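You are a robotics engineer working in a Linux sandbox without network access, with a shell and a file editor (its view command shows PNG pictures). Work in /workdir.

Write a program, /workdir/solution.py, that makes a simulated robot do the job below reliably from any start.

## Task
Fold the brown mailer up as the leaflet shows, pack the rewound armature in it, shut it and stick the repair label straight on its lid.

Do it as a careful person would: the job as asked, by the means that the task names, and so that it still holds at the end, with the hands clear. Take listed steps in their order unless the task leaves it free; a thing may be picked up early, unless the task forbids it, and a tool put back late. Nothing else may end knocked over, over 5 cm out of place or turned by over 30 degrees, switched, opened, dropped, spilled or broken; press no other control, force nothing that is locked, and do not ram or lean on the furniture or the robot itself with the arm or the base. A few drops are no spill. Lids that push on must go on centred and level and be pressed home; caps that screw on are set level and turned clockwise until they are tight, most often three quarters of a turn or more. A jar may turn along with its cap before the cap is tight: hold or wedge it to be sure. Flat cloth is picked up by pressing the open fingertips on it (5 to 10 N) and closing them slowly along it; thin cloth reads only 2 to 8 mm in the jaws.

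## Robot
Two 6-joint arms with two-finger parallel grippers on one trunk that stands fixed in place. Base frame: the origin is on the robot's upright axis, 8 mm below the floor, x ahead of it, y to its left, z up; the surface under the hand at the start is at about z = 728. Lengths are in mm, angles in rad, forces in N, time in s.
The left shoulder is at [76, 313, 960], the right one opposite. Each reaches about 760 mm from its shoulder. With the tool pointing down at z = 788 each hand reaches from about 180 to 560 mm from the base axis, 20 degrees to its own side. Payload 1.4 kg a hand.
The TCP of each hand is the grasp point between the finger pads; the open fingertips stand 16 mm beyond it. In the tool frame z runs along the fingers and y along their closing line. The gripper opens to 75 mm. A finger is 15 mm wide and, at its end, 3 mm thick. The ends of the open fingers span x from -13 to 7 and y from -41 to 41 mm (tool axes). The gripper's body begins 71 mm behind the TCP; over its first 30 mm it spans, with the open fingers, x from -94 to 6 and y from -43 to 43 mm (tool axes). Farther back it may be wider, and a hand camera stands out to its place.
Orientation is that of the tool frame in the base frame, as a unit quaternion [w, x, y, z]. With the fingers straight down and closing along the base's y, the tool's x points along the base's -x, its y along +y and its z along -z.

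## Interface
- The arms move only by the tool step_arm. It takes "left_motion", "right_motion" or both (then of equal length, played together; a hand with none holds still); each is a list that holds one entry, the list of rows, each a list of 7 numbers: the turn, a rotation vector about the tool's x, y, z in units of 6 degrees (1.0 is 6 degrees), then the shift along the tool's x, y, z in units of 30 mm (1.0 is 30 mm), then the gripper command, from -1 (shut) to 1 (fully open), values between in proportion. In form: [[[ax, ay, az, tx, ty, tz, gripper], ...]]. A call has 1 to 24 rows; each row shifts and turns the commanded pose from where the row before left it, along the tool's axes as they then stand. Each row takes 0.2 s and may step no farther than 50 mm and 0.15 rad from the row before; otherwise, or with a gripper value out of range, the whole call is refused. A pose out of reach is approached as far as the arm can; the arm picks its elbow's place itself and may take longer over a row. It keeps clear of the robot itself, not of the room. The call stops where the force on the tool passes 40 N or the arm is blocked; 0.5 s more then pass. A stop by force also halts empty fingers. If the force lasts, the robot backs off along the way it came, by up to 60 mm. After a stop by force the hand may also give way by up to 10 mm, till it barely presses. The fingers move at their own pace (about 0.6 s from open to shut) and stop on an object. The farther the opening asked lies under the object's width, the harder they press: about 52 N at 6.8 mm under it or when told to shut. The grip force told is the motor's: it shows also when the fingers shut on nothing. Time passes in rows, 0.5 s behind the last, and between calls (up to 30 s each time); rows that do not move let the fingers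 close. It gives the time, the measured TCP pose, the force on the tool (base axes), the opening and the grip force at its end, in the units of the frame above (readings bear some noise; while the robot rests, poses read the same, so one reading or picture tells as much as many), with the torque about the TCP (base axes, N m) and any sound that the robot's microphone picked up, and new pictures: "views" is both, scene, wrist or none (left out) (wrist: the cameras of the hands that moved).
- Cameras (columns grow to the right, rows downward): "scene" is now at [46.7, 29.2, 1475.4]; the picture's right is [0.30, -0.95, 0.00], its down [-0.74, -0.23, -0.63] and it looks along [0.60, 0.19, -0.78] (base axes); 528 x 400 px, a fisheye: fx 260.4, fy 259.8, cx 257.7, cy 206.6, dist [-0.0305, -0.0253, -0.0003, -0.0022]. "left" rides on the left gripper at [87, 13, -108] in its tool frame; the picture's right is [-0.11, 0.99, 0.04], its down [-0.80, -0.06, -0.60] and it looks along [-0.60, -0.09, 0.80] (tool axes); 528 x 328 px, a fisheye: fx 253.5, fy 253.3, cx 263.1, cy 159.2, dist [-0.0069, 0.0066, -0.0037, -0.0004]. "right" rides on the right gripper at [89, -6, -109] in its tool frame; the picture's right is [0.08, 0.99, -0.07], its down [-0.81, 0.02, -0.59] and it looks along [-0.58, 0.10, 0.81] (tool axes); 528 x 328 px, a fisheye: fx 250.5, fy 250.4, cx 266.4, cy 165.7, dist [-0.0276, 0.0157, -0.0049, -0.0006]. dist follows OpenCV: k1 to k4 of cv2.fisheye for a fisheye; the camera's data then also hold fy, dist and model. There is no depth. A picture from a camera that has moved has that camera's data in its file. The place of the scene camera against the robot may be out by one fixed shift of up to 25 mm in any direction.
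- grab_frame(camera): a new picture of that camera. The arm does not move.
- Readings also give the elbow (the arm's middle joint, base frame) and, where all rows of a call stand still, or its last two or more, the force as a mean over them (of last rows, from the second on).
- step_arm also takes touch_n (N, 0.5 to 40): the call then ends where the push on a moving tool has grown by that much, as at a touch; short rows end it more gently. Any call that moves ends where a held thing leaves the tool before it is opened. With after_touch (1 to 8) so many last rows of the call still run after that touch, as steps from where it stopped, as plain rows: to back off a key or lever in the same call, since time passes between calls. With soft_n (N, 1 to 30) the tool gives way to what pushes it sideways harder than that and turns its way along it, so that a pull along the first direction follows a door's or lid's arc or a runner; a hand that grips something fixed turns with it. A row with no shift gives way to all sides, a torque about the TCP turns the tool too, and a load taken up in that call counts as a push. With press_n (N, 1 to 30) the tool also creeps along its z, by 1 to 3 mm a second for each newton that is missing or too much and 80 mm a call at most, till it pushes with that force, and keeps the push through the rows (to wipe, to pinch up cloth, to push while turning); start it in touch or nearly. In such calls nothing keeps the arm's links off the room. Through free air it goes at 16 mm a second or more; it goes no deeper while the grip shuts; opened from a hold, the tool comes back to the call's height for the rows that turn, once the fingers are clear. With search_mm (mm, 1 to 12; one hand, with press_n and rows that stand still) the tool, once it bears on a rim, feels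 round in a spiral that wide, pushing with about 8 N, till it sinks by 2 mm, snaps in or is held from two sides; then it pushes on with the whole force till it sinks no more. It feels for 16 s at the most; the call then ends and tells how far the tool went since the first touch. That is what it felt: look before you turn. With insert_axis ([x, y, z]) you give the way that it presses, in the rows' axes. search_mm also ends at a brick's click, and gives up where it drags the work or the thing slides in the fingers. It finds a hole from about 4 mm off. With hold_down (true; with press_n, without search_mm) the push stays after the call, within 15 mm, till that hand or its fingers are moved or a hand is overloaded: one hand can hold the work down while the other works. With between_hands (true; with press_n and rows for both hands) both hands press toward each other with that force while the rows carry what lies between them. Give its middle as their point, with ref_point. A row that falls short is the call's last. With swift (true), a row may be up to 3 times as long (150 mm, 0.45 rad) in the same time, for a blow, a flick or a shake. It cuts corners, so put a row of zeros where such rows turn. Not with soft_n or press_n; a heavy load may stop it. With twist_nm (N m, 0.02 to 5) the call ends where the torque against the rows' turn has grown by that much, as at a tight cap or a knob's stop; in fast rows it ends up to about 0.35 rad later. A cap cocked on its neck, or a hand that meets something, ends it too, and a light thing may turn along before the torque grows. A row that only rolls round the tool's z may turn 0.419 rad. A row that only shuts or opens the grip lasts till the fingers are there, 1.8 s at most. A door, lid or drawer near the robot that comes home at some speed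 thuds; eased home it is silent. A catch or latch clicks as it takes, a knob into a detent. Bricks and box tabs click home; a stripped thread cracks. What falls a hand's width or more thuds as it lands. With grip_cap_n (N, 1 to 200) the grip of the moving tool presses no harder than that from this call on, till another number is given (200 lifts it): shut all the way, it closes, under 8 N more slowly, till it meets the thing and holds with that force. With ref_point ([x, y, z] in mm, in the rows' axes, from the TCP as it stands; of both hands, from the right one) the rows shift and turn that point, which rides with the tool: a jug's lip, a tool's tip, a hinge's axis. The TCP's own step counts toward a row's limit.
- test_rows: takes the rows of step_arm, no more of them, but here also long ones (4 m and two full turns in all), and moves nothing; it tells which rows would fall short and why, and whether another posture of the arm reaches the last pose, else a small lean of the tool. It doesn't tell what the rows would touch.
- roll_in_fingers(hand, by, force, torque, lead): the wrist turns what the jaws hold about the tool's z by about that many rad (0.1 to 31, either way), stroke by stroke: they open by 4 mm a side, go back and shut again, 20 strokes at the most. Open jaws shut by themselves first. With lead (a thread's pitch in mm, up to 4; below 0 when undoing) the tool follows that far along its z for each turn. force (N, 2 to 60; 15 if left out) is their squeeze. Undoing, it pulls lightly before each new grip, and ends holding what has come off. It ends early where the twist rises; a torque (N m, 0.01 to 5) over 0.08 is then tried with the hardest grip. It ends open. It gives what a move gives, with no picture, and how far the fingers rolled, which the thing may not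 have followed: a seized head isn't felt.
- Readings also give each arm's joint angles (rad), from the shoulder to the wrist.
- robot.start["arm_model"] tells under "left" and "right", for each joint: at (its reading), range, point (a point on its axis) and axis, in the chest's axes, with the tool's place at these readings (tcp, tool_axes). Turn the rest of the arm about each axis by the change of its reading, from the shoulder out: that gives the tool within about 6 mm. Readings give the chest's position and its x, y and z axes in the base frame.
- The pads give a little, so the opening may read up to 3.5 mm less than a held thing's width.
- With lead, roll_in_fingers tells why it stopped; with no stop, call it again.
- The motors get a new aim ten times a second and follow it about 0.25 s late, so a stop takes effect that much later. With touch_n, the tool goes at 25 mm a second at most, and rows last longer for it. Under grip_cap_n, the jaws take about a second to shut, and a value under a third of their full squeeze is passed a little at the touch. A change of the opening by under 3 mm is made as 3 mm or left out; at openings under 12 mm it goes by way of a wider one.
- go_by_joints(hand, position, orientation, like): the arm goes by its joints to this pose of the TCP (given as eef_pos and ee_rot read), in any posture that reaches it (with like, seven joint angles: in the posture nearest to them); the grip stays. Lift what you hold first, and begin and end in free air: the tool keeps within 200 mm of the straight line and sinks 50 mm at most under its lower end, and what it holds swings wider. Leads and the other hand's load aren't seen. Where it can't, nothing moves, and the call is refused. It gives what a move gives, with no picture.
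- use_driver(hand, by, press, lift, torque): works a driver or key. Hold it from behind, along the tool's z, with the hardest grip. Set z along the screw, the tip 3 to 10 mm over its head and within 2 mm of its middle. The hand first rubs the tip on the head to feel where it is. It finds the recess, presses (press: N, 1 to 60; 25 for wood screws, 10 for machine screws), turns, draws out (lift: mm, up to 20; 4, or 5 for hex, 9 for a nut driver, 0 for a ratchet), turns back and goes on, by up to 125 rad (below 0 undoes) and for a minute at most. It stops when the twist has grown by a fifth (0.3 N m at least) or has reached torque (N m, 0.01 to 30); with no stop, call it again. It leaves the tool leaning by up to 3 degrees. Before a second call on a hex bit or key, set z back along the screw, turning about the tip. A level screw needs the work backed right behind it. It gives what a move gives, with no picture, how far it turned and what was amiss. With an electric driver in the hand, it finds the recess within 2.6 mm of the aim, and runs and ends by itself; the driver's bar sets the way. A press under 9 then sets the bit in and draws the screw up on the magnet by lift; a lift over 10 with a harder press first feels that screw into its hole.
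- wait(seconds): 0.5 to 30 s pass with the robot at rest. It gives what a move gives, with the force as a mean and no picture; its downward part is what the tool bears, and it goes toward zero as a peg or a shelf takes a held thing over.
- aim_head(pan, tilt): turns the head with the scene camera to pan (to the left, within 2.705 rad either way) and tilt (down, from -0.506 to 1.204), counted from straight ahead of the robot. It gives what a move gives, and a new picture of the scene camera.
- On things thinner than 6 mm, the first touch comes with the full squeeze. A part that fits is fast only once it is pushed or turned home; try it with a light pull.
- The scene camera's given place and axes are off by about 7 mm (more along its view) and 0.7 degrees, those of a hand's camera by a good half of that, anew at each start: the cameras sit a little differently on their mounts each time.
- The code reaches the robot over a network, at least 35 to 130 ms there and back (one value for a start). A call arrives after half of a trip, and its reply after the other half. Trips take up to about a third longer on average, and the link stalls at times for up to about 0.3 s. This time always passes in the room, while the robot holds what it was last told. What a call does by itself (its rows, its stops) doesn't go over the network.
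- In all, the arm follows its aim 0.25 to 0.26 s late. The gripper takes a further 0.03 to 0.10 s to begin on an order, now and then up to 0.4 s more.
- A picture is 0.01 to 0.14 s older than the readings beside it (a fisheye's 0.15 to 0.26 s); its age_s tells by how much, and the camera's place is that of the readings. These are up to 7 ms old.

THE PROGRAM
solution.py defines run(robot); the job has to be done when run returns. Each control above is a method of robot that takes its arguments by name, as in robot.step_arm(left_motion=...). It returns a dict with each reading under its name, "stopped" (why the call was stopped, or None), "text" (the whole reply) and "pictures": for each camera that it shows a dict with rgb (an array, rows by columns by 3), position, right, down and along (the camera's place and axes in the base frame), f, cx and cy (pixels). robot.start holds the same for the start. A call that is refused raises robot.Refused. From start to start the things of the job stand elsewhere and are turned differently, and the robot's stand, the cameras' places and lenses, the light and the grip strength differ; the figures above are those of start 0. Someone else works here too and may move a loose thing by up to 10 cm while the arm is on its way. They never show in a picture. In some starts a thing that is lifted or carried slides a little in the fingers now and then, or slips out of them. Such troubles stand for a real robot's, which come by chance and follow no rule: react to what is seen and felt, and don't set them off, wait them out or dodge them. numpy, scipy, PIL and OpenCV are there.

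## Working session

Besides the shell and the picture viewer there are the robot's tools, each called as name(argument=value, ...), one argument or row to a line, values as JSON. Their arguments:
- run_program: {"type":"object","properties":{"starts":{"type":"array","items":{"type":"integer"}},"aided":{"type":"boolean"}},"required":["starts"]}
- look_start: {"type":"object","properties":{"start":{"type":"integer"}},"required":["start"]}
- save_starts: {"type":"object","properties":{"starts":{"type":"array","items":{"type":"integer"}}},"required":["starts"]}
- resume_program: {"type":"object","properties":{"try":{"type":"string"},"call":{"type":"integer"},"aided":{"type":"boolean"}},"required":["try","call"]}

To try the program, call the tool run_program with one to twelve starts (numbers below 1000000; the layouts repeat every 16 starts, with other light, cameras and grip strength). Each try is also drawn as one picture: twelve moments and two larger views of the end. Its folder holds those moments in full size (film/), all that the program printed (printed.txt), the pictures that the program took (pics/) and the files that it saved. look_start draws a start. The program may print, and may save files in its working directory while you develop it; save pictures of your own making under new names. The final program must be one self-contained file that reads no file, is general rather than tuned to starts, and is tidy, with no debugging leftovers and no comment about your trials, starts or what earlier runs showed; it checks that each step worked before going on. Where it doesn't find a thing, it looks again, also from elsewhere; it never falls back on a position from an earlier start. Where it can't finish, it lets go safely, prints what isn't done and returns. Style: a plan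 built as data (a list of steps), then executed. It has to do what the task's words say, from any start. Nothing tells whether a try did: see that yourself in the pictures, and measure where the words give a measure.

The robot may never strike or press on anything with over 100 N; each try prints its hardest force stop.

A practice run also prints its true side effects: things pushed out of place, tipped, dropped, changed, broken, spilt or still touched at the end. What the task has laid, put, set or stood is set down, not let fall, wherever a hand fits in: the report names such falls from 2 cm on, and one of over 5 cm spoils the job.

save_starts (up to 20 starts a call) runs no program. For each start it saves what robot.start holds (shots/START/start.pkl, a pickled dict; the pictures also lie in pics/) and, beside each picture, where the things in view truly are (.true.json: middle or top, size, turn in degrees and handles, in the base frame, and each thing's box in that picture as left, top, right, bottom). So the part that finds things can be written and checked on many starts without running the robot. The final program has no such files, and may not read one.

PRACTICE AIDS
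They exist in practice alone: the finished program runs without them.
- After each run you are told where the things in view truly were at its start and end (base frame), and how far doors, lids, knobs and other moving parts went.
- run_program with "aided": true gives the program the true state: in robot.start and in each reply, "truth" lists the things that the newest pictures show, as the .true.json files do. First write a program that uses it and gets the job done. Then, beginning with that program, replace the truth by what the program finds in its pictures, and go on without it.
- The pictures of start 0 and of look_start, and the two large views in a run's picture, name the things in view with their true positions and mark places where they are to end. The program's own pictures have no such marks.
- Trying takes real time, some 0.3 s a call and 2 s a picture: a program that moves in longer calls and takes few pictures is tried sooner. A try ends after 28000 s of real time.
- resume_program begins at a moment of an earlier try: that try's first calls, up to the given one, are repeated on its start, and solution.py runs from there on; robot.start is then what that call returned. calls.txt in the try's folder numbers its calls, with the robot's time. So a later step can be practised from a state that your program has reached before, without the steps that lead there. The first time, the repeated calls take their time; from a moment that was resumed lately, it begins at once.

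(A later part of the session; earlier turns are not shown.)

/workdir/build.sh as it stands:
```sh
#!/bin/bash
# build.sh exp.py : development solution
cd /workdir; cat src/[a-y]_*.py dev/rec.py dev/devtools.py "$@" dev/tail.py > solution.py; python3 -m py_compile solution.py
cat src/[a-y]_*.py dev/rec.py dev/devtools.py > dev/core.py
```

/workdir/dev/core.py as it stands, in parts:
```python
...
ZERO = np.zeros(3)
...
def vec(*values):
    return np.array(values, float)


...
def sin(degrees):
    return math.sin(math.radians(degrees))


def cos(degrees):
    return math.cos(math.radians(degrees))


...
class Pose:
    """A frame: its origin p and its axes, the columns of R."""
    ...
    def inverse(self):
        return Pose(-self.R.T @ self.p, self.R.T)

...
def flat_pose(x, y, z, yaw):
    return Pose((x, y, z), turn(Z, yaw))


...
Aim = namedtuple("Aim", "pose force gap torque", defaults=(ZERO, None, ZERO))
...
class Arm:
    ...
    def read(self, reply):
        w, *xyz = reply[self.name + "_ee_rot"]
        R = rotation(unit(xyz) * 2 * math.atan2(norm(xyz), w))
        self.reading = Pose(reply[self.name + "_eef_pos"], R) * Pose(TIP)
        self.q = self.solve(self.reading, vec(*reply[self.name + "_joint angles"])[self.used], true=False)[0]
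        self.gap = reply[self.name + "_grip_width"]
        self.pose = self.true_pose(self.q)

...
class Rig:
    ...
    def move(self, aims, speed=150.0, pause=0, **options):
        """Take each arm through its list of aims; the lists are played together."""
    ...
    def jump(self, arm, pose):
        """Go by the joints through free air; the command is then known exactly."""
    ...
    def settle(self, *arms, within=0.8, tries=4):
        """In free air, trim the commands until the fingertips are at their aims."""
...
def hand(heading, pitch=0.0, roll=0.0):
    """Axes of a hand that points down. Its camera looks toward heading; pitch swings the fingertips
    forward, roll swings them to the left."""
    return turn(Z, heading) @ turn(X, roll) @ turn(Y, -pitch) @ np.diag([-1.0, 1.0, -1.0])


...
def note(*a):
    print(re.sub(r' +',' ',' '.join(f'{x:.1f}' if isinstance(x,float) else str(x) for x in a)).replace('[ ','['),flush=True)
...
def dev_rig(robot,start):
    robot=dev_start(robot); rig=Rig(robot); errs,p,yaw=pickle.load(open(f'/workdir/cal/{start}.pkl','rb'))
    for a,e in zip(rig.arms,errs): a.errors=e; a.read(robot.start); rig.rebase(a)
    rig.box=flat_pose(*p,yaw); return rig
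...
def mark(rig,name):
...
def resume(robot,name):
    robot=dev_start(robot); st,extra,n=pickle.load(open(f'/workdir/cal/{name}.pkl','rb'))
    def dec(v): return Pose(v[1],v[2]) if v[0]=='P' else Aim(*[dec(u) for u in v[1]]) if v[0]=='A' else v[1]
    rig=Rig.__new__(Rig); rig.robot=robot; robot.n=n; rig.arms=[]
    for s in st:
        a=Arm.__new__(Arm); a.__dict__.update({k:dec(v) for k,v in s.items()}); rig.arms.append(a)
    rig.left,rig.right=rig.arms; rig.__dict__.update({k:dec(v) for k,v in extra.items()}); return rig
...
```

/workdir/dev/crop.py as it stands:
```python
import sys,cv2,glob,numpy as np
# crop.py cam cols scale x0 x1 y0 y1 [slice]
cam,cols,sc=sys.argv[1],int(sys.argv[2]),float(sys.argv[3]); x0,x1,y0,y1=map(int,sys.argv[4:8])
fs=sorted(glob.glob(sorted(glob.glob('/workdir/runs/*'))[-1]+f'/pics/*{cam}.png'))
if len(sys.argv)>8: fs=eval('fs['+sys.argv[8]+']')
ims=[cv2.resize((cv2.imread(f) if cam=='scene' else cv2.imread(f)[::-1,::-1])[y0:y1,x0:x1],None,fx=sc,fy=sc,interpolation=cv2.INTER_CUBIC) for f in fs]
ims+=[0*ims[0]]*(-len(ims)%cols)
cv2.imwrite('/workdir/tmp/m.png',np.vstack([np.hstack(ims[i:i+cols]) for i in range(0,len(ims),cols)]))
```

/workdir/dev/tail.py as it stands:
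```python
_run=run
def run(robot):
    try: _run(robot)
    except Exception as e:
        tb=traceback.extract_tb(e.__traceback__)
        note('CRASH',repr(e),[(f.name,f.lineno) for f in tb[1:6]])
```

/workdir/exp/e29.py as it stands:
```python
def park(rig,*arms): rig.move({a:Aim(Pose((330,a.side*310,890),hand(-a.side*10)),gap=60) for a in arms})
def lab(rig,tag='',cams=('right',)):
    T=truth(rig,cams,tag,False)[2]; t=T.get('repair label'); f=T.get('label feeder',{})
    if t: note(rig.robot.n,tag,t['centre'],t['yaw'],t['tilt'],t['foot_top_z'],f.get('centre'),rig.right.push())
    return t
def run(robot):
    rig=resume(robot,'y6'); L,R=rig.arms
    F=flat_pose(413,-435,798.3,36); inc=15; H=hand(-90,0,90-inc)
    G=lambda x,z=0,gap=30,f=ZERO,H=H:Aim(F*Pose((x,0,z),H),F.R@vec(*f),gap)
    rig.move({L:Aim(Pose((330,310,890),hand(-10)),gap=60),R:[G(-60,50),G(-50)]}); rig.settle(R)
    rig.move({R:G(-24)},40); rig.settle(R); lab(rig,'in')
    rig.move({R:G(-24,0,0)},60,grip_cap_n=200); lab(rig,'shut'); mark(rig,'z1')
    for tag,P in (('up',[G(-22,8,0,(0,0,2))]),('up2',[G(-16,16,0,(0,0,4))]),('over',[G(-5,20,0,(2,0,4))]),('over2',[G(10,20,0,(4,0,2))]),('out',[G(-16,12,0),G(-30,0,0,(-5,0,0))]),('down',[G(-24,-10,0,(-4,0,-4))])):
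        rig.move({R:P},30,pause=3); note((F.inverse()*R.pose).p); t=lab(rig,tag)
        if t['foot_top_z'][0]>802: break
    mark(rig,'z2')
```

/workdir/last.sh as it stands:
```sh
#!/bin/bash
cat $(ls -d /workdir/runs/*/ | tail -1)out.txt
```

View /workdir/tmp/m.png

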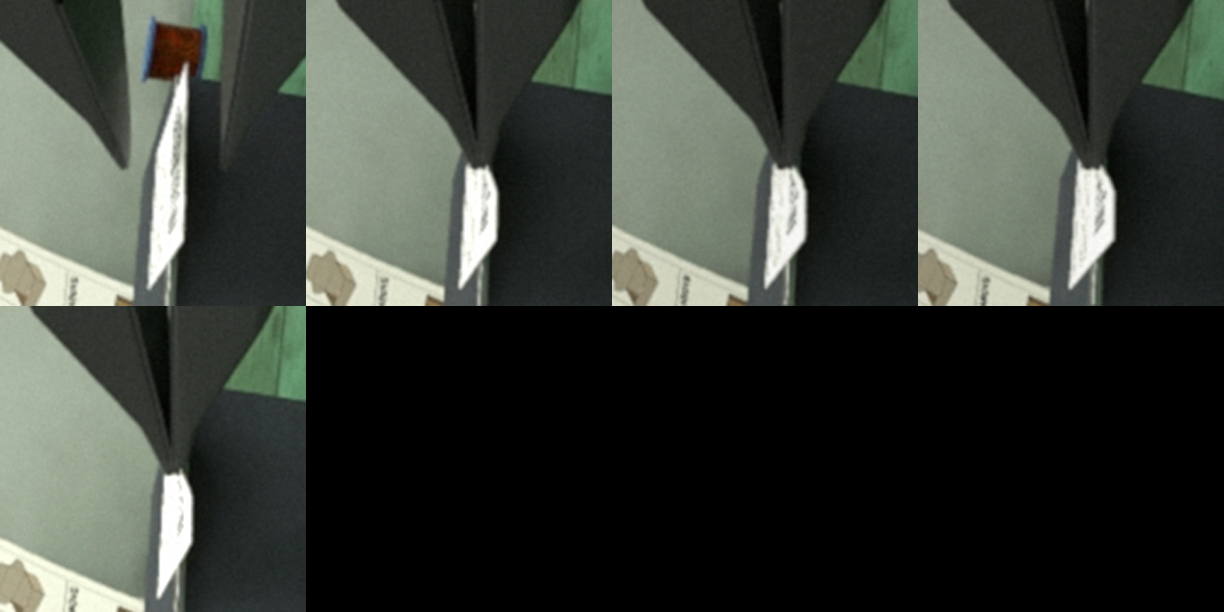

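```bash
cd /workdir && python3 - <<'EOF'
s=open('exp/e29.py').read()
s=s[:s.index("def run")]+'''def run(robot):
    rig=resume(robot,'z1'); L,R=rig.arms
    F=flat_pose(413,-435,798.3,36); inc=15; H=hand(-90,0,90-inc)
    G=lambda x,z=0,gap=30,f=ZERO,H=H:Aim(F*Pose((x,0,z),H),F.R@vec(*f),gap)
    for tag,P in (('out',[G(-24,3,0,(-2,0,0))]),('out',[G(-25,3,0,(-5,0,0))]),('out',[G(-27,3,0,(-8,0,0))]),('out',[G(-32,3,0,(-10,0,-2))]),('out',[G(-40,3,0,(-12,0,-6))])):
        rig.move({R:P},30,pause=5); note((F.inverse()*R.pose).p); t=lab(rig,tag)
    mark(rig,'z2')
'''
open('exp/e29.py','w').write(s)
EOF
./build.sh exp/e15.py exp/e29.py
```

```text
(no output)
```

resume_program(
  try="067_start7",
  call=464,
  aided=true,
)

```text
start 7: the program ran to its end; ended at 498 s after 10 calls; force stops 0; side effects: post label is still touched; picture: runs/068_start7/film.png
truly, at the start (base frame, mm): brown mailer middle [335.0, 4.0, 724.0], turned -75.0 degrees; rewound armature middle [213.0, 337.0, 741.0], turned 52.0 degrees; brown mailer inside top [339.0, 5.0, 726.0], turned -75.0 degrees; repair label middle [413.0, -435.0, 798.0], turned -54.0 degrees; brown mailer left back ear middle [378.0, 134.0, 724.0], turned to 0.0 degrees (shut 90.0, open 0.0); brown mailer left outer wall middle [302.0, 128.0, 724.0], turned to -0.0 degrees (shut 90.0, open 0.0); brown mailer left wall top middle [294.0, 160.0, 724.0], turned to -0.0 degrees (shut 90.0, open 0.0); brown mailer left lid wing middle [453.0, 147.0, 724.0], turned to 0.0 degrees (shut 90.0, open 0.0); brown mailer left inner wall middle [286.0, 191.0, 724.0], turned to -0.0 degrees (shut 90.0, open 0.0); brown mailer back wall middle [408.0, 24.0, 724.0], turned to -0.0 degrees (shut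 90.0, open 0.0); brown mailer right inner wall middle [383.0, -182.0, 724.0], turned to -0.0 degrees (shut 90.0, open 0.0); brown mailer left front ear middle [234.0, 97.0, 724.0], turned to -0.0 degrees (shut 90.0, open 0.0); brown mailer right wall top middle [375.0, -151.0, 724.0], turned to -0.0 degrees (shut 90.0, open 0.0); brown mailer lid middle [480.0, 42.0, 724.0], turned to -0.0 degrees (shut 90.0, open 0.0); brown mailer right outer wall middle [367.0, -119.0, 724.0], turned to -0.0 degrees (shut 90.0, open 0.0); brown mailer right front ear middle [292.0, -126.0, 724.0], turned to -0.0 degrees (shut 90.0, open 0.0)
truly, at the end (base frame, mm): brown mailer middle [400.0, 15.0, 724.0], turned -93.0 degrees; repair label middle [404.0, -441.0, 798.0], turned -55.0 degrees; label feeder middle [449.0, -410.0, 766.0], turned -55.0 degrees; brown mailer left wall top middle [405.0, 110.0, 783.0], turned to 94.0 degrees (shut 90.0, open 0.0); brown mailer left front ear middle [378.0, 112.0, 753.0], turned to 89.4 degrees (shut 90.0, open 0.0); brown mailer left outer wall middle [405.0, 114.0, 754.0], turned to 89.5 degrees (shut 90.0, open 0.0); brown mailer left inner wall middle [405.0, 107.0, 754.0], turned to 85.3 degrees (shut 90.0, open 0.0); brown mailer left lid wing middle [406.0, 102.0, 760.0], turned to 89.2 degrees (shut 90.0, open 0.0); brown mailer lid middle [400.0, 15.0, 781.0], turned to 91.5 degrees (shut 90.0, open 0.0); brown mailer front wall middle [353.0, 18.0, 754.0], turned to 89.1 degrees (shut 90.0, open 0.0); brown mailer tuck flap middle [356.0, 18.0, 753.0], turned to 88.1 degrees (shut 90.0, open 0.0); brown mailer back wall middle [446.0, 13.0, 754.0], turned to 91.3 degrees (shut 90.0, open 0.0); brown mailer right outer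 wall middle [395.0, -83.0, 754.0], turned to 89.6 degrees (shut 90.0, open 0.0); brown mailer right wall top middle [395.0, -80.0, 783.0], turned to 94.5 degrees (shut 90.0, open 0.0); brown mailer right inner wall middle [395.0, -76.0, 754.0], turned to 84.8 degrees (shut 90.0, open 0.0); winding wire reel middle [802.0, -549.0, 758.0], turned -67.0 degrees
truly, parts that move: brown mailer left back ear turns from 90 (shut) to 0 (open) degrees: 0 at the start, 0 to 0 on the way, 0 at the end; brown mailer left outer wall turns from 90 (shut) to 0 (open) degrees: -0 at the start, -0 to 89.5 on the way, 89.5 at the end; brown mailer left wall top turns from 90 (shut) to 0 (open) degrees: -0 at the start, -0 to 94 on the way, 94 at the end; brown mailer left lid wing turns from 90 (shut) to 0 (open) degrees: 0 at the start, 0 to 89.2 on the way, 89.2 at the end; brown mailer left inner wall turns from 90 (shut) to 0 (open) degrees: -0 at the start, -0 to 85.3 on the way, 85.3 at the end; brown mailer back wall turns from 90 (shut) to 0 (open) degrees: -0 at the start, -0 to 91.3 on the way, 91.3 at the end; brown mailer right inner wall turns from 90 (shut) to 0 (open) degrees: -0 at the start, -0 to 84.8 on the way, 84.8 at the end; brown mailer left front ear turns from 90 (shut) to 0 (open) degrees: -0 at the start, -0 to 89.4 on the way, 89.4 at the end
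```

```bash
cd /workdir && ./last.sh
```

```text
[-24.3 -0.3 1.8]
466 out [413.0, -435.0, 801.0] -54.0 0 [798.0, 804.0] [454.0, -406.0, 760.0] [-2. -1.2 0.4]
[-25.3 -0.3 1.6]
468 out [413.0, -435.0, 801.0] -54.0 0 [798.0, 804.0] [454.0, -406.0, 760.0] [-5.8 -3.9 1. ]
[-25.8 0.1 2.1]
470 out [413.0, -435.0, 801.0] -54.0 0 [798.0, 804.0] [454.0, -406.0, 760.0] [-9.3 -6. 1.2]
[-26.9 0.8 1.2]
472 out [413.0, -435.0, 801.0] -54.0 0 [798.0, 804.0] [454.0, -406.0, 760.0] [-12.4 -8.9 0.1]
[-38.7 2. -2.5]
474 out [404.0, -441.0, 798.0] -55.0 7 [794.0, 802.0] [449.0, -410.0, 766.0] [-11.2 -8.9 -4. ]
MARK z2 474
```

```bash
cd /workdir
python3 - <<'EOF'
s=open('exp/e29.py').read()
s=s[:s.index("def run")]+'''def run(robot):
    rig=dev_rig(robot,7); L,R=rig.arms
    F=flat_pose(413,-435,798.3,36)
    def G(inc,T=0,up=0,gap=0,r=11,dz=0):
        d=vec(-cos(inc),0,sin(inc)); return Aim(F*Pose(vec(-11,0,dz)+r*d,hand(-90,0,90-inc)),F.R@(T*d+up*Z),gap)
    rig.jump(R,G(30,r=60,dz=40).pose)
    rig.move({R:G(12,gap=30,r=40,dz=2)}); rig.settle(R); rig.move({R:G(12,gap=30,dz=2)},40); rig.settle(R); mark(rig,'w0')
    rig.move({R:G(12,dz=2)},60,grip_cap_n=200); lab(rig,'shut'); mark(rig,'w1')
    for p in ((12,1,3),(30,5,3),(60,4),(60,10),(90,4),(90,12),(115,4),(115,12)):
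        rig.move({R:G(*p)},70,pause=3); note(p,(F.inverse()*R.pose).p); t=lab(rig,'pull')
        if t['foot_top_z'][0]>802: break
'''
open('exp/e29.py','w').write(s)
EOF
./build.sh exp/e15.py exp/e29.py
```

```text
(no output)
```

run_program(
  starts=[7],
  aided=true,
)

```text
start 7: the program ran to its end; ended at 28 s after 25 calls; force stops 0; side effects: none; picture: runs/069_start7/film.png
truly, at the start (base frame, mm): brown mailer middle [335.0, 4.0, 724.0], turned -75.0 degrees; rewound armature middle [213.0, 337.0, 741.0], turned 52.0 degrees; brown mailer inside top [339.0, 5.0, 726.0], turned -75.0 degrees; repair label middle [413.0, -435.0, 798.0], turned -54.0 degrees; brown mailer left back ear middle [378.0, 134.0, 724.0], turned to 0.0 degrees (shut 90.0, open 0.0); brown mailer left outer wall middle [302.0, 128.0, 724.0], turned to -0.0 degrees (shut 90.0, open 0.0); brown mailer left wall top middle [294.0, 160.0, 724.0], turned to -0.0 degrees (shut 90.0, open 0.0); brown mailer left lid wing middle [453.0, 147.0, 724.0], turned to 0.0 degrees (shut 90.0, open 0.0); brown mailer left inner wall middle [286.0, 191.0, 724.0], turned to -0.0 degrees (shut 90.0, open 0.0); brown mailer back wall middle [408.0, 24.0, 724.0], turned to -0.0 degrees (shut 90.0, open 0.0); brown mailer right inner wall middle [383.0, -182.0, 724.0], turned to -0.0 degrees (shut 90.0, open 0.0); brown mailer left front ear middle [234.0, 97.0, 724.0], turned to -0.0 degrees (shut 90.0, open 0.0); brown mailer right wall top middle [375.0, -151.0, 724.0], turned to -0.0 degrees (shut 90.0, open 0.0); brown mailer lid middle [480.0, 42.0, 724.0], turned to -0.0 degrees (shut 90.0, open 0.0); brown mailer right outer wall middle [367.0, -119.0, 724.0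], turned to -0.0 degrees (shut 90.0, open 0.0); brown mailer right front ear middle [292.0, -126.0, 724.0], turned to -0.0 degrees (shut 90.0, open 0.0)
truly, at the end (base frame, mm): brown mailer middle [335.0, 4.0, 724.0], turned -75.0 degrees; rewound armature middle [213.0, 337.0, 741.0], turned 52.0 degrees; brown mailer inside top [339.0, 5.0, 726.0], turned -75.0 degrees; repair label middle [413.0, -435.0, 798.0], turned -54.0 degrees; label feeder middle [454.0, -406.0, 760.0], turned -54.0 degrees; brown mailer left back ear middle [378.0, 134.0, 724.0], turned to 0.0 degrees (shut 90.0, open 0.0); brown mailer left outer wall middle [302.0, 128.0, 724.0], turned to -0.0 degrees (shut 90.0, open 0.0); brown mailer left wall top middle [294.0, 160.0, 724.0], turned to -0.0 degrees (shut 90.0, open 0.0); brown mailer left lid wing middle [453.0, 147.0, 724.0], turned to 0.0 degrees (shut 90.0, open 0.0); brown mailer left inner wall middle [286.0, 191.0, 724.0], turned to -0.0 degrees (shut 90.0, open 0.0); brown mailer back wall middle [408.0, 24.0, 724.0], turned to -0.0 degrees (shut 90.0, open 0.0); brown mailer left front ear middle [234.0, 97.0, 724.0], turned to -0.0 degrees (shut 90.0, open 0.0); brown mailer lid middle [480.0, 42.0, 724.0], turned to -0.0 degrees (shut 90.0, open 0.0); brown mailer right inner wall middle [383.0, -182.0, 724.0], turned to -0.0 degrees (shut 90.0, open 0.0); brown mailer front wall middle [261.0, -15.0, 724.0], turned to 0.0 degrees (shut 90.0, open 0.0); brown mailer tuck flap middle [549.0, 60.0, 724.0], turned to -0.0 degrees (shut 90.0, open 0.0)
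truly, parts that move: brown mailer left back ear turns from 90 (shut) to 0 (open) degrees: 0 at the start, 0 to 0 on the way, 0 at the end; brown mailer left outer wall turns from 90 (shut) to 0 (open) degrees: -0 at the start, -0 to -0 on the way, -0 at the end; brown mailer left wall top turns from 90 (shut) to 0 (open) degrees: -0 at the start, -0 to -0 on the way, -0 at the end; brown mailer left lid wing turns from 90 (shut) to 0 (open) degrees: 0 at the start, 0 to 0 on the way, 0 at the end; brown mailer left inner wall turns from 90 (shut) to 0 (open) degrees: -0 at the start, -0 to -0 on the way, -0 at the end; brown mailer back wall turns from 90 (shut) to 0 (open) degrees: -0 at the start, -0 to -0 on the way, -0 at the end; brown mailer right inner wall turns from 90 (shut) to 0 (open) degrees: -0 at the start, -0 to -0 on the way, -0 at the end; brown mailer left front ear turns from 90 (shut) to 0 (open) degrees: -0 at the start, -0 to -0 on the way, -0 at the end
```

```bash
cd /workdir && ./last.sh; python3 dev/crop.py right 5 1.3 150 350 90 290
```

```text
MARK w0 6
8 shut [413.0, -435.0, 801.0] -54.0 0 [798.0, 804.0] [454.0, -406.0, 760.0] [1.6 0.4 0.7]
MARK w1 8
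(12, 1, 3) [-23.9 2. 2.9]
10 pull [413.0, -435.0, 801.0] -54.0 0 [798.0, 804.0] [454.0, -406.0, 760.0] [6.7 0.3 2.5]
(30, 5, 3) [-25.4 2.2 7.7]
12 pull [413.0, -435.0, 804.0] -54.0 0 [798.0, 810.0] [454.0, -406.0, 760.0] [0.1 -1.1 3.3]
(60, 4) [-18.6 3.5 13.8]
14 pull [413.0, -435.0, 808.0] -54.0 0 [798.0, 818.0] [454.0, -406.0, 760.0] [-0.4 -1.3 1.5]
(60, 10) [-19.4 3.3 13.9]
16 pull [413.0, -435.0, 808.0] -54.0 0 [798.0, 818.0] [454.0, -406.0, 760.0] [-2.7 -3. 6.4]
(90, 4) [-10.3 3.7 16.9]
18 pull [413.0, -435.0, 809.0] -54.0 0 [798.0, 821.0] [454.0, -406.0, 760.0] [-0.2 -0.7 1. ]
(90, 12) [-9.6 5.1 18.8]
20 pull [413.0, -435.0, 809.0] -54.0 0 [798.0, 821.0] [454.0, -406.0, 760.0] [0. -0.9 8.1]
STOPPED stopped in row 5 (right hand): the held thing left the tool; the commanded pose is now the measured one []
(115, 4) [-2.6 2.3 19.6]
23 pull [413.0, -435.0, 798.0] -54.0 0 [798.0, 799.0] [454.0, -406.0, 760.0] [-0.3 -0.3 -0.3]
(115, 12) [3.8 5.3 33.2]
25 pull [413.0, -435.0, 798.0] -54.0 0 [798.0, 799.0] [454.0, -406.0, 760.0] [0.6 0.3 1.4]
```

View /workdir/tmp/m.png

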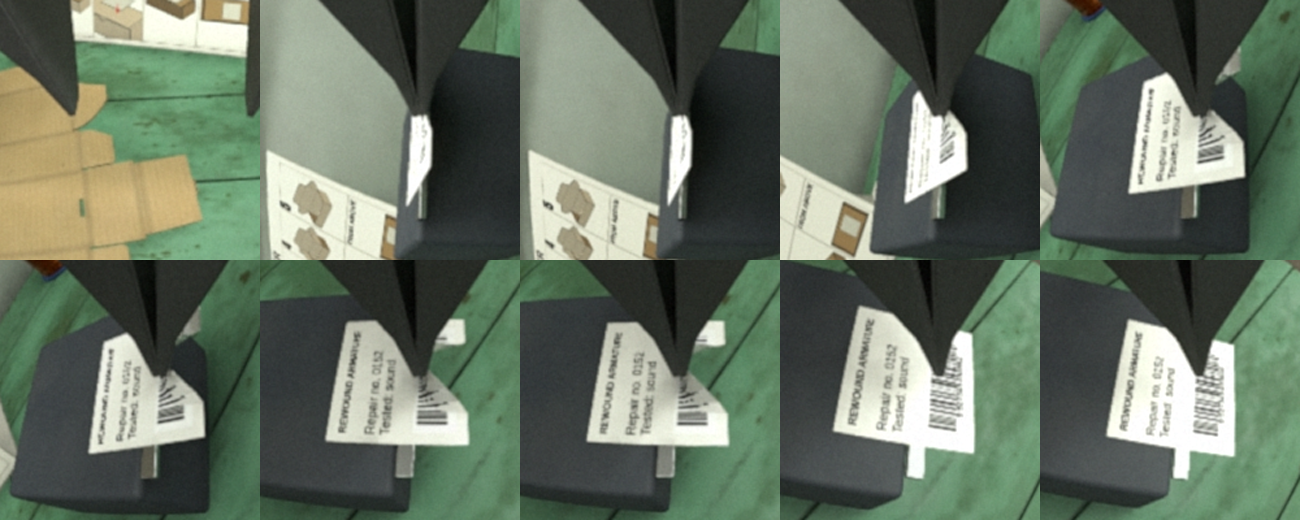

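```bash
cd /workdir && ls && wc -l src/* exp/* dev/*
```

```text
__pycache__
build.sh
cal
dev
exp
last.sh
pics
runs
shots
solution.py
src
start0
tmp
   110 src/a_base.py
   215 src/b_arm.py
    77 src/c_mailer.py
   133 src/d_vision.py
    14 exp/e1.py
    18 exp/e10.py
    24 exp/e11.py
    16 exp/e12.py
    17 exp/e13.py
    29 exp/e14.py
    38 exp/e15.py
    36 exp/e16.py
     5 exp/e17.py
    27 exp/e18.py
    24 exp/e19.py
    27 exp/e2.py
    13 exp/e20.py
    13 exp/e20_latch.py
    13 exp/e21.py
    21 exp/e22.py
    42 exp/e23.py
    42 exp/e24.py
    12 exp/e25.py
    47 exp/e26.py
    36 exp/e27.py
    75 exp/e28.py
    16 exp/e29.py
    18 exp/e3.py
    28 exp/e4.py
    31 exp/e5.py
    26 exp/e6.py
    16 exp/e7.py
    10 exp/e8.py
    25 exp/e9.py
    17 dev/cal7.py
   604 dev/core.py
     8 dev/crop.py
    57 dev/devtools.py
    34 dev/dry.py
    54 dev/fit0.py
    27 dev/geo.py
    25 dev/kin0.py
    30 dev/kin1.py
    27 dev/kin2.py
    15 dev/kin3.py
    31 dev/kin4.py
    15 dev/kin5.py
    27 dev/lib0.py
    12 dev/mont.py
    14 dev/reach.py
    12 dev/rec.py
    20 dev/stiff.py
    14 dev/tab.py
     6 dev/tail.py
    13 dev/top16.py
  2356 total
```

```bash
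cd /workdir && cat src/a_base.py src/b_arm.py && cat build.sh && cat exp/e29.py
```

```text
"""Fold a roll-end mailer, pack an armature in it, shut it and label its lid.

Lengths are in mm, forces in N; angles are in degrees unless they are joint angles or rotation vectors.
The mailer's own frame has its origin on the bench under the middle of its floor, x along its length,
y toward the lid and z up.
"""
import math
import re
from collections import namedtuple

import cv2
import numpy as np
from scipy import ndimage
from scipy.optimize import least_squares

X, Y, Z = np.eye(3)
ZERO = np.zeros(3)


class Trouble(Exception):
    """A step did not work."""


# ---------------------------------------------------------------- geometry

def vec(*values):
    return np.array(values, float)


def norm(v):
    return float(np.linalg.norm(v))


def unit(v):
    return np.asarray(v, float) / norm(v)


def sin(degrees):
    return math.sin(math.radians(degrees))


def cos(degrees):
    return math.cos(math.radians(degrees))


def bearing(v):
    return math.degrees(math.atan2(v[1], v[0]))


def wrap(degrees, period=360.0):
    return (degrees + period / 2) % period - period / 2


def rotation(rotvec):
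    return cv2.Rodrigues(np.asarray(rotvec, float))[0]


def rotvec(matrix):
    """Rotation vector of a matrix, exact also for very small turns."""
    half = vec(matrix[2, 1] - matrix[1, 2], matrix[0, 2] - matrix[2, 0], matrix[1, 0] - matrix[0, 1]) / 2
    sine, cosine = norm(half), (np.trace(matrix) - 1) / 2
    if cosine < -0.9:
        return cv2.Rodrigues(np.ascontiguousarray(matrix))[0].ravel()
    return half * math.atan2(sine, cosine) / sine if sine > 1e-12 else half


def turn(axis, degrees):
    return rotation(unit(axis) * math.radians(degrees))


class Pose:
    """A frame: its origin p and its axes, the columns of R."""

    def __init__(self, p=ZERO, R=np.eye(3)):
        self.p, self.R = np.array(p, float), np.array(R, float)

    def __call__(self, points):
        return np.asarray(points, float) @ self.R.T + self.p

    def __mul__(self, other):
        return Pose(self(other.p), self.R @ other.R)

    def inverse(self):
        return Pose(-self.R.T @ self.p, self.R.T)

    def nudged(self, twist):
        """Turned about its origin by twist[:3] and shifted by twist[3:]."""
        return Pose(self.p + twist[3:], rotation(twist[:3]) @ self.R)

    def twist_to(self, other):
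        return np.r_[rotvec(other.R @ self.R.T), other.p - self.p]

    def toward(self, other, share):
        return self.nudged(share * self.twist_to(other))

    @property
    def yaw(self):
        return bearing(self.R[:, 0])


def flat_pose(x, y, z, yaw):
    return Pose((x, y, z), turn(Z, yaw))


def hinge(point, axis, degrees):
    """The motion of turning about a line."""
    R = turn(axis, degrees)
    return Pose(np.asarray(point, float) - R @ point, R)


# ---------------------------------------------------------------- the arms

TIP = vec(0, 0, 16)                                  # the fingertips, from the TCP
SPRINGS = vec(80, 80, 80, 10, 10, 10) * 1000         # N mm per rad
STICTION = np.radians([0.15, 0.33, 0.25, 0.23, 0.32, 0.2])
ELBOW_BENT = vec(-9, -9, 0.6, -9, -9, -9)            # a straighter arm is too inexact
LINK_MASSES = vec(1.47, 0.98, 0.47, 0.4, 0.6)
# How far each term of an arm's error is expected to be from nothing.
ERROR_TERMS = {
    "zero": vec(0.01, 0.015, 0.015, 0.06, 0.05, 0.05),
    "sag": vec(0.001, 0.002, 0.002, 0.006, 0.006, 0.006),
    "play": vec(0.001, 0.001, 0.001, 0.003, 0.003, 0.004),
    "shift": vec(15, 15, 15),
    "stand": vec(0.008, 0.008, 0.004, 3, 3, 3),
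    "camera": vec(0.006, 0.006, 0.006, 3, 3, 3),
}

# Where the fingertips are to be, the force that they are to exert there, their opening, and a torque (N mm).
Aim = namedtuple("Aim", "pose force gap torque", defaults=(ZERO, None, ZERO))


def between(a, b, share):
    return Aim(a.pose.toward(b.pose, share), *(u + share * (v - u) for u, v in zip(a[1:], b[1:])))


class Arm:
    """Kinematics of one arm, with the errors between its readings and where it truly is."""

    def __init__(self, name, start):
        model = start["arm_model"][name]
        used = [i for i, (low, high) in enumerate(model["range"]) if high > low]
        chest = vec(*start["chest position"])
        self.name, self.used = name, used
        self.side = 1 if name == "left" else -1
        self.rest = vec(*model["at"])[used]
        self.low, self.high = np.array(model["range"])[used].T
        self.points = np.array(model["point"])[used] + chest
        self.axes = np.array([unit(model["axis"][i]) for i in used])
        u, _, v = np.linalg.svd(np.array(model["tool_axes"]).T)
        self.tool = Pose(model["tcp"] + chest, u @ v) * Pose(TIP)
        self.errors = {key: 0 * spread for key, spread in ERROR_TERMS.items()}
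        self.q = self.rest.copy()
        self.read(start)
        self.command = self.reading
        self.aim = Aim(self.pose, ZERO, 75.0)
        self.aim_q = self.q.copy()
        self.lead = np.zeros(6)
        self.trim = np.zeros(6)

    def chain(self, q):
        """Joint points, joint axes and the fingertips' pose by the maker's model."""
        R, t, points, axes = np.eye(3), ZERO, [], []
        for point, axis, angle in zip(self.points, self.axes, q - self.rest):
            points.append(R @ point + t)
            axes.append(R @ axis)
            R = R @ rotation(axis * angle)
            t = points[-1] - R @ point
        return np.array(points), np.array(axes), Pose(t, R) * self.tool

    def jacobian(self, q):
        points, axes, tip = self.chain(q)
        return np.c_[axes, np.cross(axes, tip.p - points)].T

    def posture(self, q):
        """What the errors depend on: gravity's torque on each joint and the joints' rates per shift of the tool."""
        points, axes, tip = self.chain(q)
        middles = np.vstack([(points[1:4] + points[2:5]) / 2, points[5], tip((-40, 0, -96))])
        moments = np.array([LINK_MASSES[max(j - 1, 0):] @ (middles[max(j - 1, 0):] - points[j]) for j in range(6)])
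        torque = 0.00981 * (axes[:, 1] * moments[:, 0] - axes[:, 0] * moments[:, 1])
        return torque, np.linalg.pinv(np.c_[axes, np.cross(axes, tip.p - points)].T)[:, 3:]

    def true_pose(self, q, errors=None, posture=None):
        """Where the fingertips truly are at the joint readings q."""
        e = errors or self.errors
        torque, rates = posture or self.posture(q)
        tip = self.chain(q + e["zero"] + e["sag"] * torque + e["play"] * np.tanh(torque / 0.05))[2]
        # The shift fades where the arm is nearly stretched.
        shift = e["shift"] * min(1.0, 0.1 / (np.abs(rates @ e["shift"]).max() + 1e-9))
        lean = rotation(e["stand"][:3])
        return Pose(self.points[0] + lean @ (tip.p - self.points[0]) + e["stand"][3:] + shift, lean @ tip.R)

    def solve(self, pose, q, true=True):
        """Joint readings near q that give the pose, and whether they do. Out of reach, the tool leans."""
        weights = vec(40, 40, 40, 1, 1, 1)
        low, high = (np.maximum(self.low + 0.04, ELBOW_BENT), self.high - 0.04) if true else (-9.0, 9.0)
        for _ in range(40):
            twist = (self.true_pose(q) if true else self.chain(q)[2]).twist_to(pose)
            if norm(twist * weights) < 0.005:
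                break
            J = self.jacobian(q) * weights[:, None]
            for _ in range(3):
                step = np.linalg.solve(J.T @ J + 4 * np.eye(6), J.T @ (twist * weights))
                J[:, ((q <= low) & (step < 0)) | ((q >= high) & (step > 0))] = 0
            last, q = q, np.clip(q + step * min(1.0, 0.3 / np.abs(step).max()), low, high)
            if np.abs(q - last).max() < 1e-5:
                break
        return q, norm(twist[:3]) < 0.01 and norm(twist[3:]) < 1.0

    def read(self, reply):
        w, *xyz = reply[self.name + "_ee_rot"]
        R = rotation(unit(xyz) * 2 * math.atan2(norm(xyz), w))
        self.reading = Pose(reply[self.name + "_eef_pos"], R) * Pose(TIP)
        self.q = self.solve(self.reading, vec(*reply[self.name + "_joint angles"])[self.used], true=False)[0]
        self.gap = reply[self.name + "_grip_width"]
        self.pose = self.true_pose(self.q)

    def push(self):
        """The force that the joints' springs put on the fingertips."""
        strain = self.solve(self.command, self.q, true=False)[0] - self.q
        levers = self.jacobian(self.q)[3:].T / SPRINGS[:, None]
        return np.linalg.lstsq(levers, strain, rcond=None)[0]

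    def row_to(self, aim):
        """Make aim the arm's aim; gives the row that commands it."""
        q, reached = self.solve(aim.pose, self.aim_q)
        if not reached:
            unreached(self, aim, q)
        self.lead = np.clip(self.lead + 2 * (q - self.aim_q), -STICTION, STICTION)
        self.trim = self.trim * math.exp(-norm(q - self.aim_q) / 0.15)
        self.aim, self.aim_q = aim, q
        strained = q + self.lead + self.trim + self.jacobian(q).T @ np.r_[aim.torque, aim.force] / SPRINGS
        step = self.command.inverse() * self.chain(np.clip(strained, self.low + 0.01, self.high - 0.01))[2]
        step = Pose(TIP) * step * Pose(-TIP)
        spin = rotvec(step.R)
        share = min(1.0, 0.149 / (norm(spin) + 1e-9), 49.5 / (norm(step.p) + 1e-9))
        self.command = self.command * Pose(-TIP) * Pose(share * step.p, rotation(share * spin)) * Pose(TIP)
        return [float(v) for v in (*(share * spin / math.radians(6)), *(share * step.p / 30), aim.gap / 37.5 - 1)]


class Rig:
    """Both arms, moved by aims."""

    def __init__(self, robot):
        self.robot = robot
        self.left, self.right = self.arms = [Arm(name, robot.start) for name in ("left", "right")]
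        self.heard = ""

    def take(self, reply):
        for arm in self.arms:
            arm.read(reply)
        self.heard += reply["text"]
        return reply

    def move(self, aims, speed=150.0, pause=0, **options):
        """Take each arm through its list of aims; the lists are played together."""
        aims = {arm: [path] if isinstance(path, Aim) else list(path) for arm, path in aims.items()}
        last = {arm: arm.aim for arm in aims}
        steps = []
        for k in range(max(map(len, aims.values()))):
            goal = {arm: path[min(k, len(path) - 1)] for arm, path in aims.items()}
            goal = {arm: aim._replace(gap=last[arm].gap) if aim.gap is None else aim for arm, aim in goal.items()}
            count = max(self.rows_between(last[arm], goal[arm], speed) for arm in aims)
            for share in np.arange(1, count + 1) / count:
                steps.append({arm: between(last[arm], aim, share) for arm, aim in goal.items()})
            last = goal
        steps += [last] * pause
        while steps:
            rows = {arm.name + "_motion": [[arm.row_to(step[arm]) for step in steps[:24]]] for arm in steps[0]}
            reply = self.take(self.robot.step_arm(**rows, **options))
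            if not reply["stopped"] and "short by" not in reply["text"]:
                steps = steps[24:]
                continue
            note("STOPPED", reply["stopped"], [l for l in reply["text"].split("\n") if "short by" in l])
            kept = {arm: arm.aim for arm in self.arms}
            for arm in self.arms:
                self.rebase(arm)
            # A flap that springs away from the closing jaws is reported like a lost load.
            sprung = re.search(r"row (\d+).*left the tool", reply["stopped"] or "")
            if not sprung:
                raise Trouble("an arm was stopped on its way")
            steps = [{**kept, **step} for step in steps[int(sprung.group(1)):] or [last]]

    @staticmethod
    def rows_between(a, b, speed):
        twist = a.pose.twist_to(b.pose)
        way = max(norm(twist[3:]), 240 * norm(twist[:3]), abs(b.gap - a.gap))
        return max(1, math.ceil(way / (0.2 * speed)), math.ceil(norm(b.force - a.force) / 3))

    @staticmethod
    def rebase(arm):
        """After a stop the command lies where the tool got to."""
        arm.command, arm.aim_q = arm.reading, arm.q.copy()
        arm.aim = Aim(arm.pose, ZERO, arm.aim.gap)
        arm.lead, arm.trim = np.zeros(6), np.zeros(6)

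    def jump(self, arm, pose):
        """Go by the joints through free air; the command is then known exactly."""
        q, _ = arm.solve(pose, vec(0, 0.5, 1.5, 1.0, 1.57, 0))
        command = arm.chain(q)[2]
        spin = rotvec(command.R)
        quaternion = [math.cos(norm(spin) / 2), *(unit(spin) * math.sin(norm(spin) / 2))]
        like = np.zeros(7)
        like[arm.used] = q
        self.take(self.robot.go_by_joints(hand=arm.name, position=command(-TIP).tolist(),
                                          orientation=[float(v) for v in quaternion], like=like.tolist()))
        self.rebase(arm)
        arm.command, arm.aim_q, arm.aim = command, q, arm.aim._replace(pose=pose)

    def settle(self, *arms, within=0.8, tries=4):
        """In free air, trim the commands until the fingertips are at their aims."""
        for _ in range(tries):
            off = [arm for arm in arms if norm(arm.pose.p - arm.aim.pose.p) > within]
            if not off:
                return
            for arm in off:
                arm.trim = np.clip(arm.trim + 0.7 * (arm.aim_q - arm.q), -0.03, 0.03)
            self.move({arm: arm.aim for arm in off})


def hand(heading, pitch=0.0, roll=0.0):
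    """Axes of a hand that points down. Its camera looks toward heading; pitch swings the fingertips
    forward, roll swings them to the left."""
    return turn(Z, heading) @ turn(X, roll) @ turn(Y, -pitch) @ np.diag([-1.0, 1.0, -1.0])


#!/bin/bash
# build.sh exp.py : development solution
cd /workdir; cat src/[a-y]_*.py dev/rec.py dev/devtools.py "$@" dev/tail.py > solution.py; python3 -m py_compile solution.py
cat src/[a-y]_*.py dev/rec.py dev/devtools.py > dev/core.py
def park(rig,*arms): rig.move({a:Aim(Pose((330,a.side*310,890),hand(-a.side*10)),gap=60) for a in arms})
def lab(rig,tag='',cams=('right',)):
    T=truth(rig,cams,tag,False)[2]; t=T.get('repair label'); f=T.get('label feeder',{})
    if t: note(rig.robot.n,tag,t['centre'],t['yaw'],t['tilt'],t['foot_top_z'],f.get('centre'),rig.right.push())
    return t
def run(robot):
    rig=dev_rig(robot,7); L,R=rig.arms
    F=flat_pose(413,-435,798.3,36)
    def G(inc,T=0,up=0,gap=0,r=11,dz=0):
        d=vec(-cos(inc),0,sin(inc)); return Aim(F*Pose(vec(-11,0,dz)+r*d,hand(-90,0,90-inc)),F.R@(T*d+up*Z),gap)
    rig.jump(R,G(30,r=60,dz=40).pose)
    rig.move({R:G(12,gap=30,r=40,dz=2)}); rig.settle(R); rig.move({R:G(12,gap=30,dz=2)},40); rig.settle(R); mark(rig,'w0')
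    rig.move({R:G(12,dz=2)},60,grip_cap_n=200); lab(rig,'shut'); mark(rig,'w1')
    for p in ((12,1,3),(30,5,3),(60,4),(60,10),(90,4),(90,12),(115,4),(115,12)):
        rig.move({R:G(*p)},70,pause=3); note(p,(F.inverse()*R.pose).p); t=lab(rig,'pull')
        if t['foot_top_z'][0]>802: break
```

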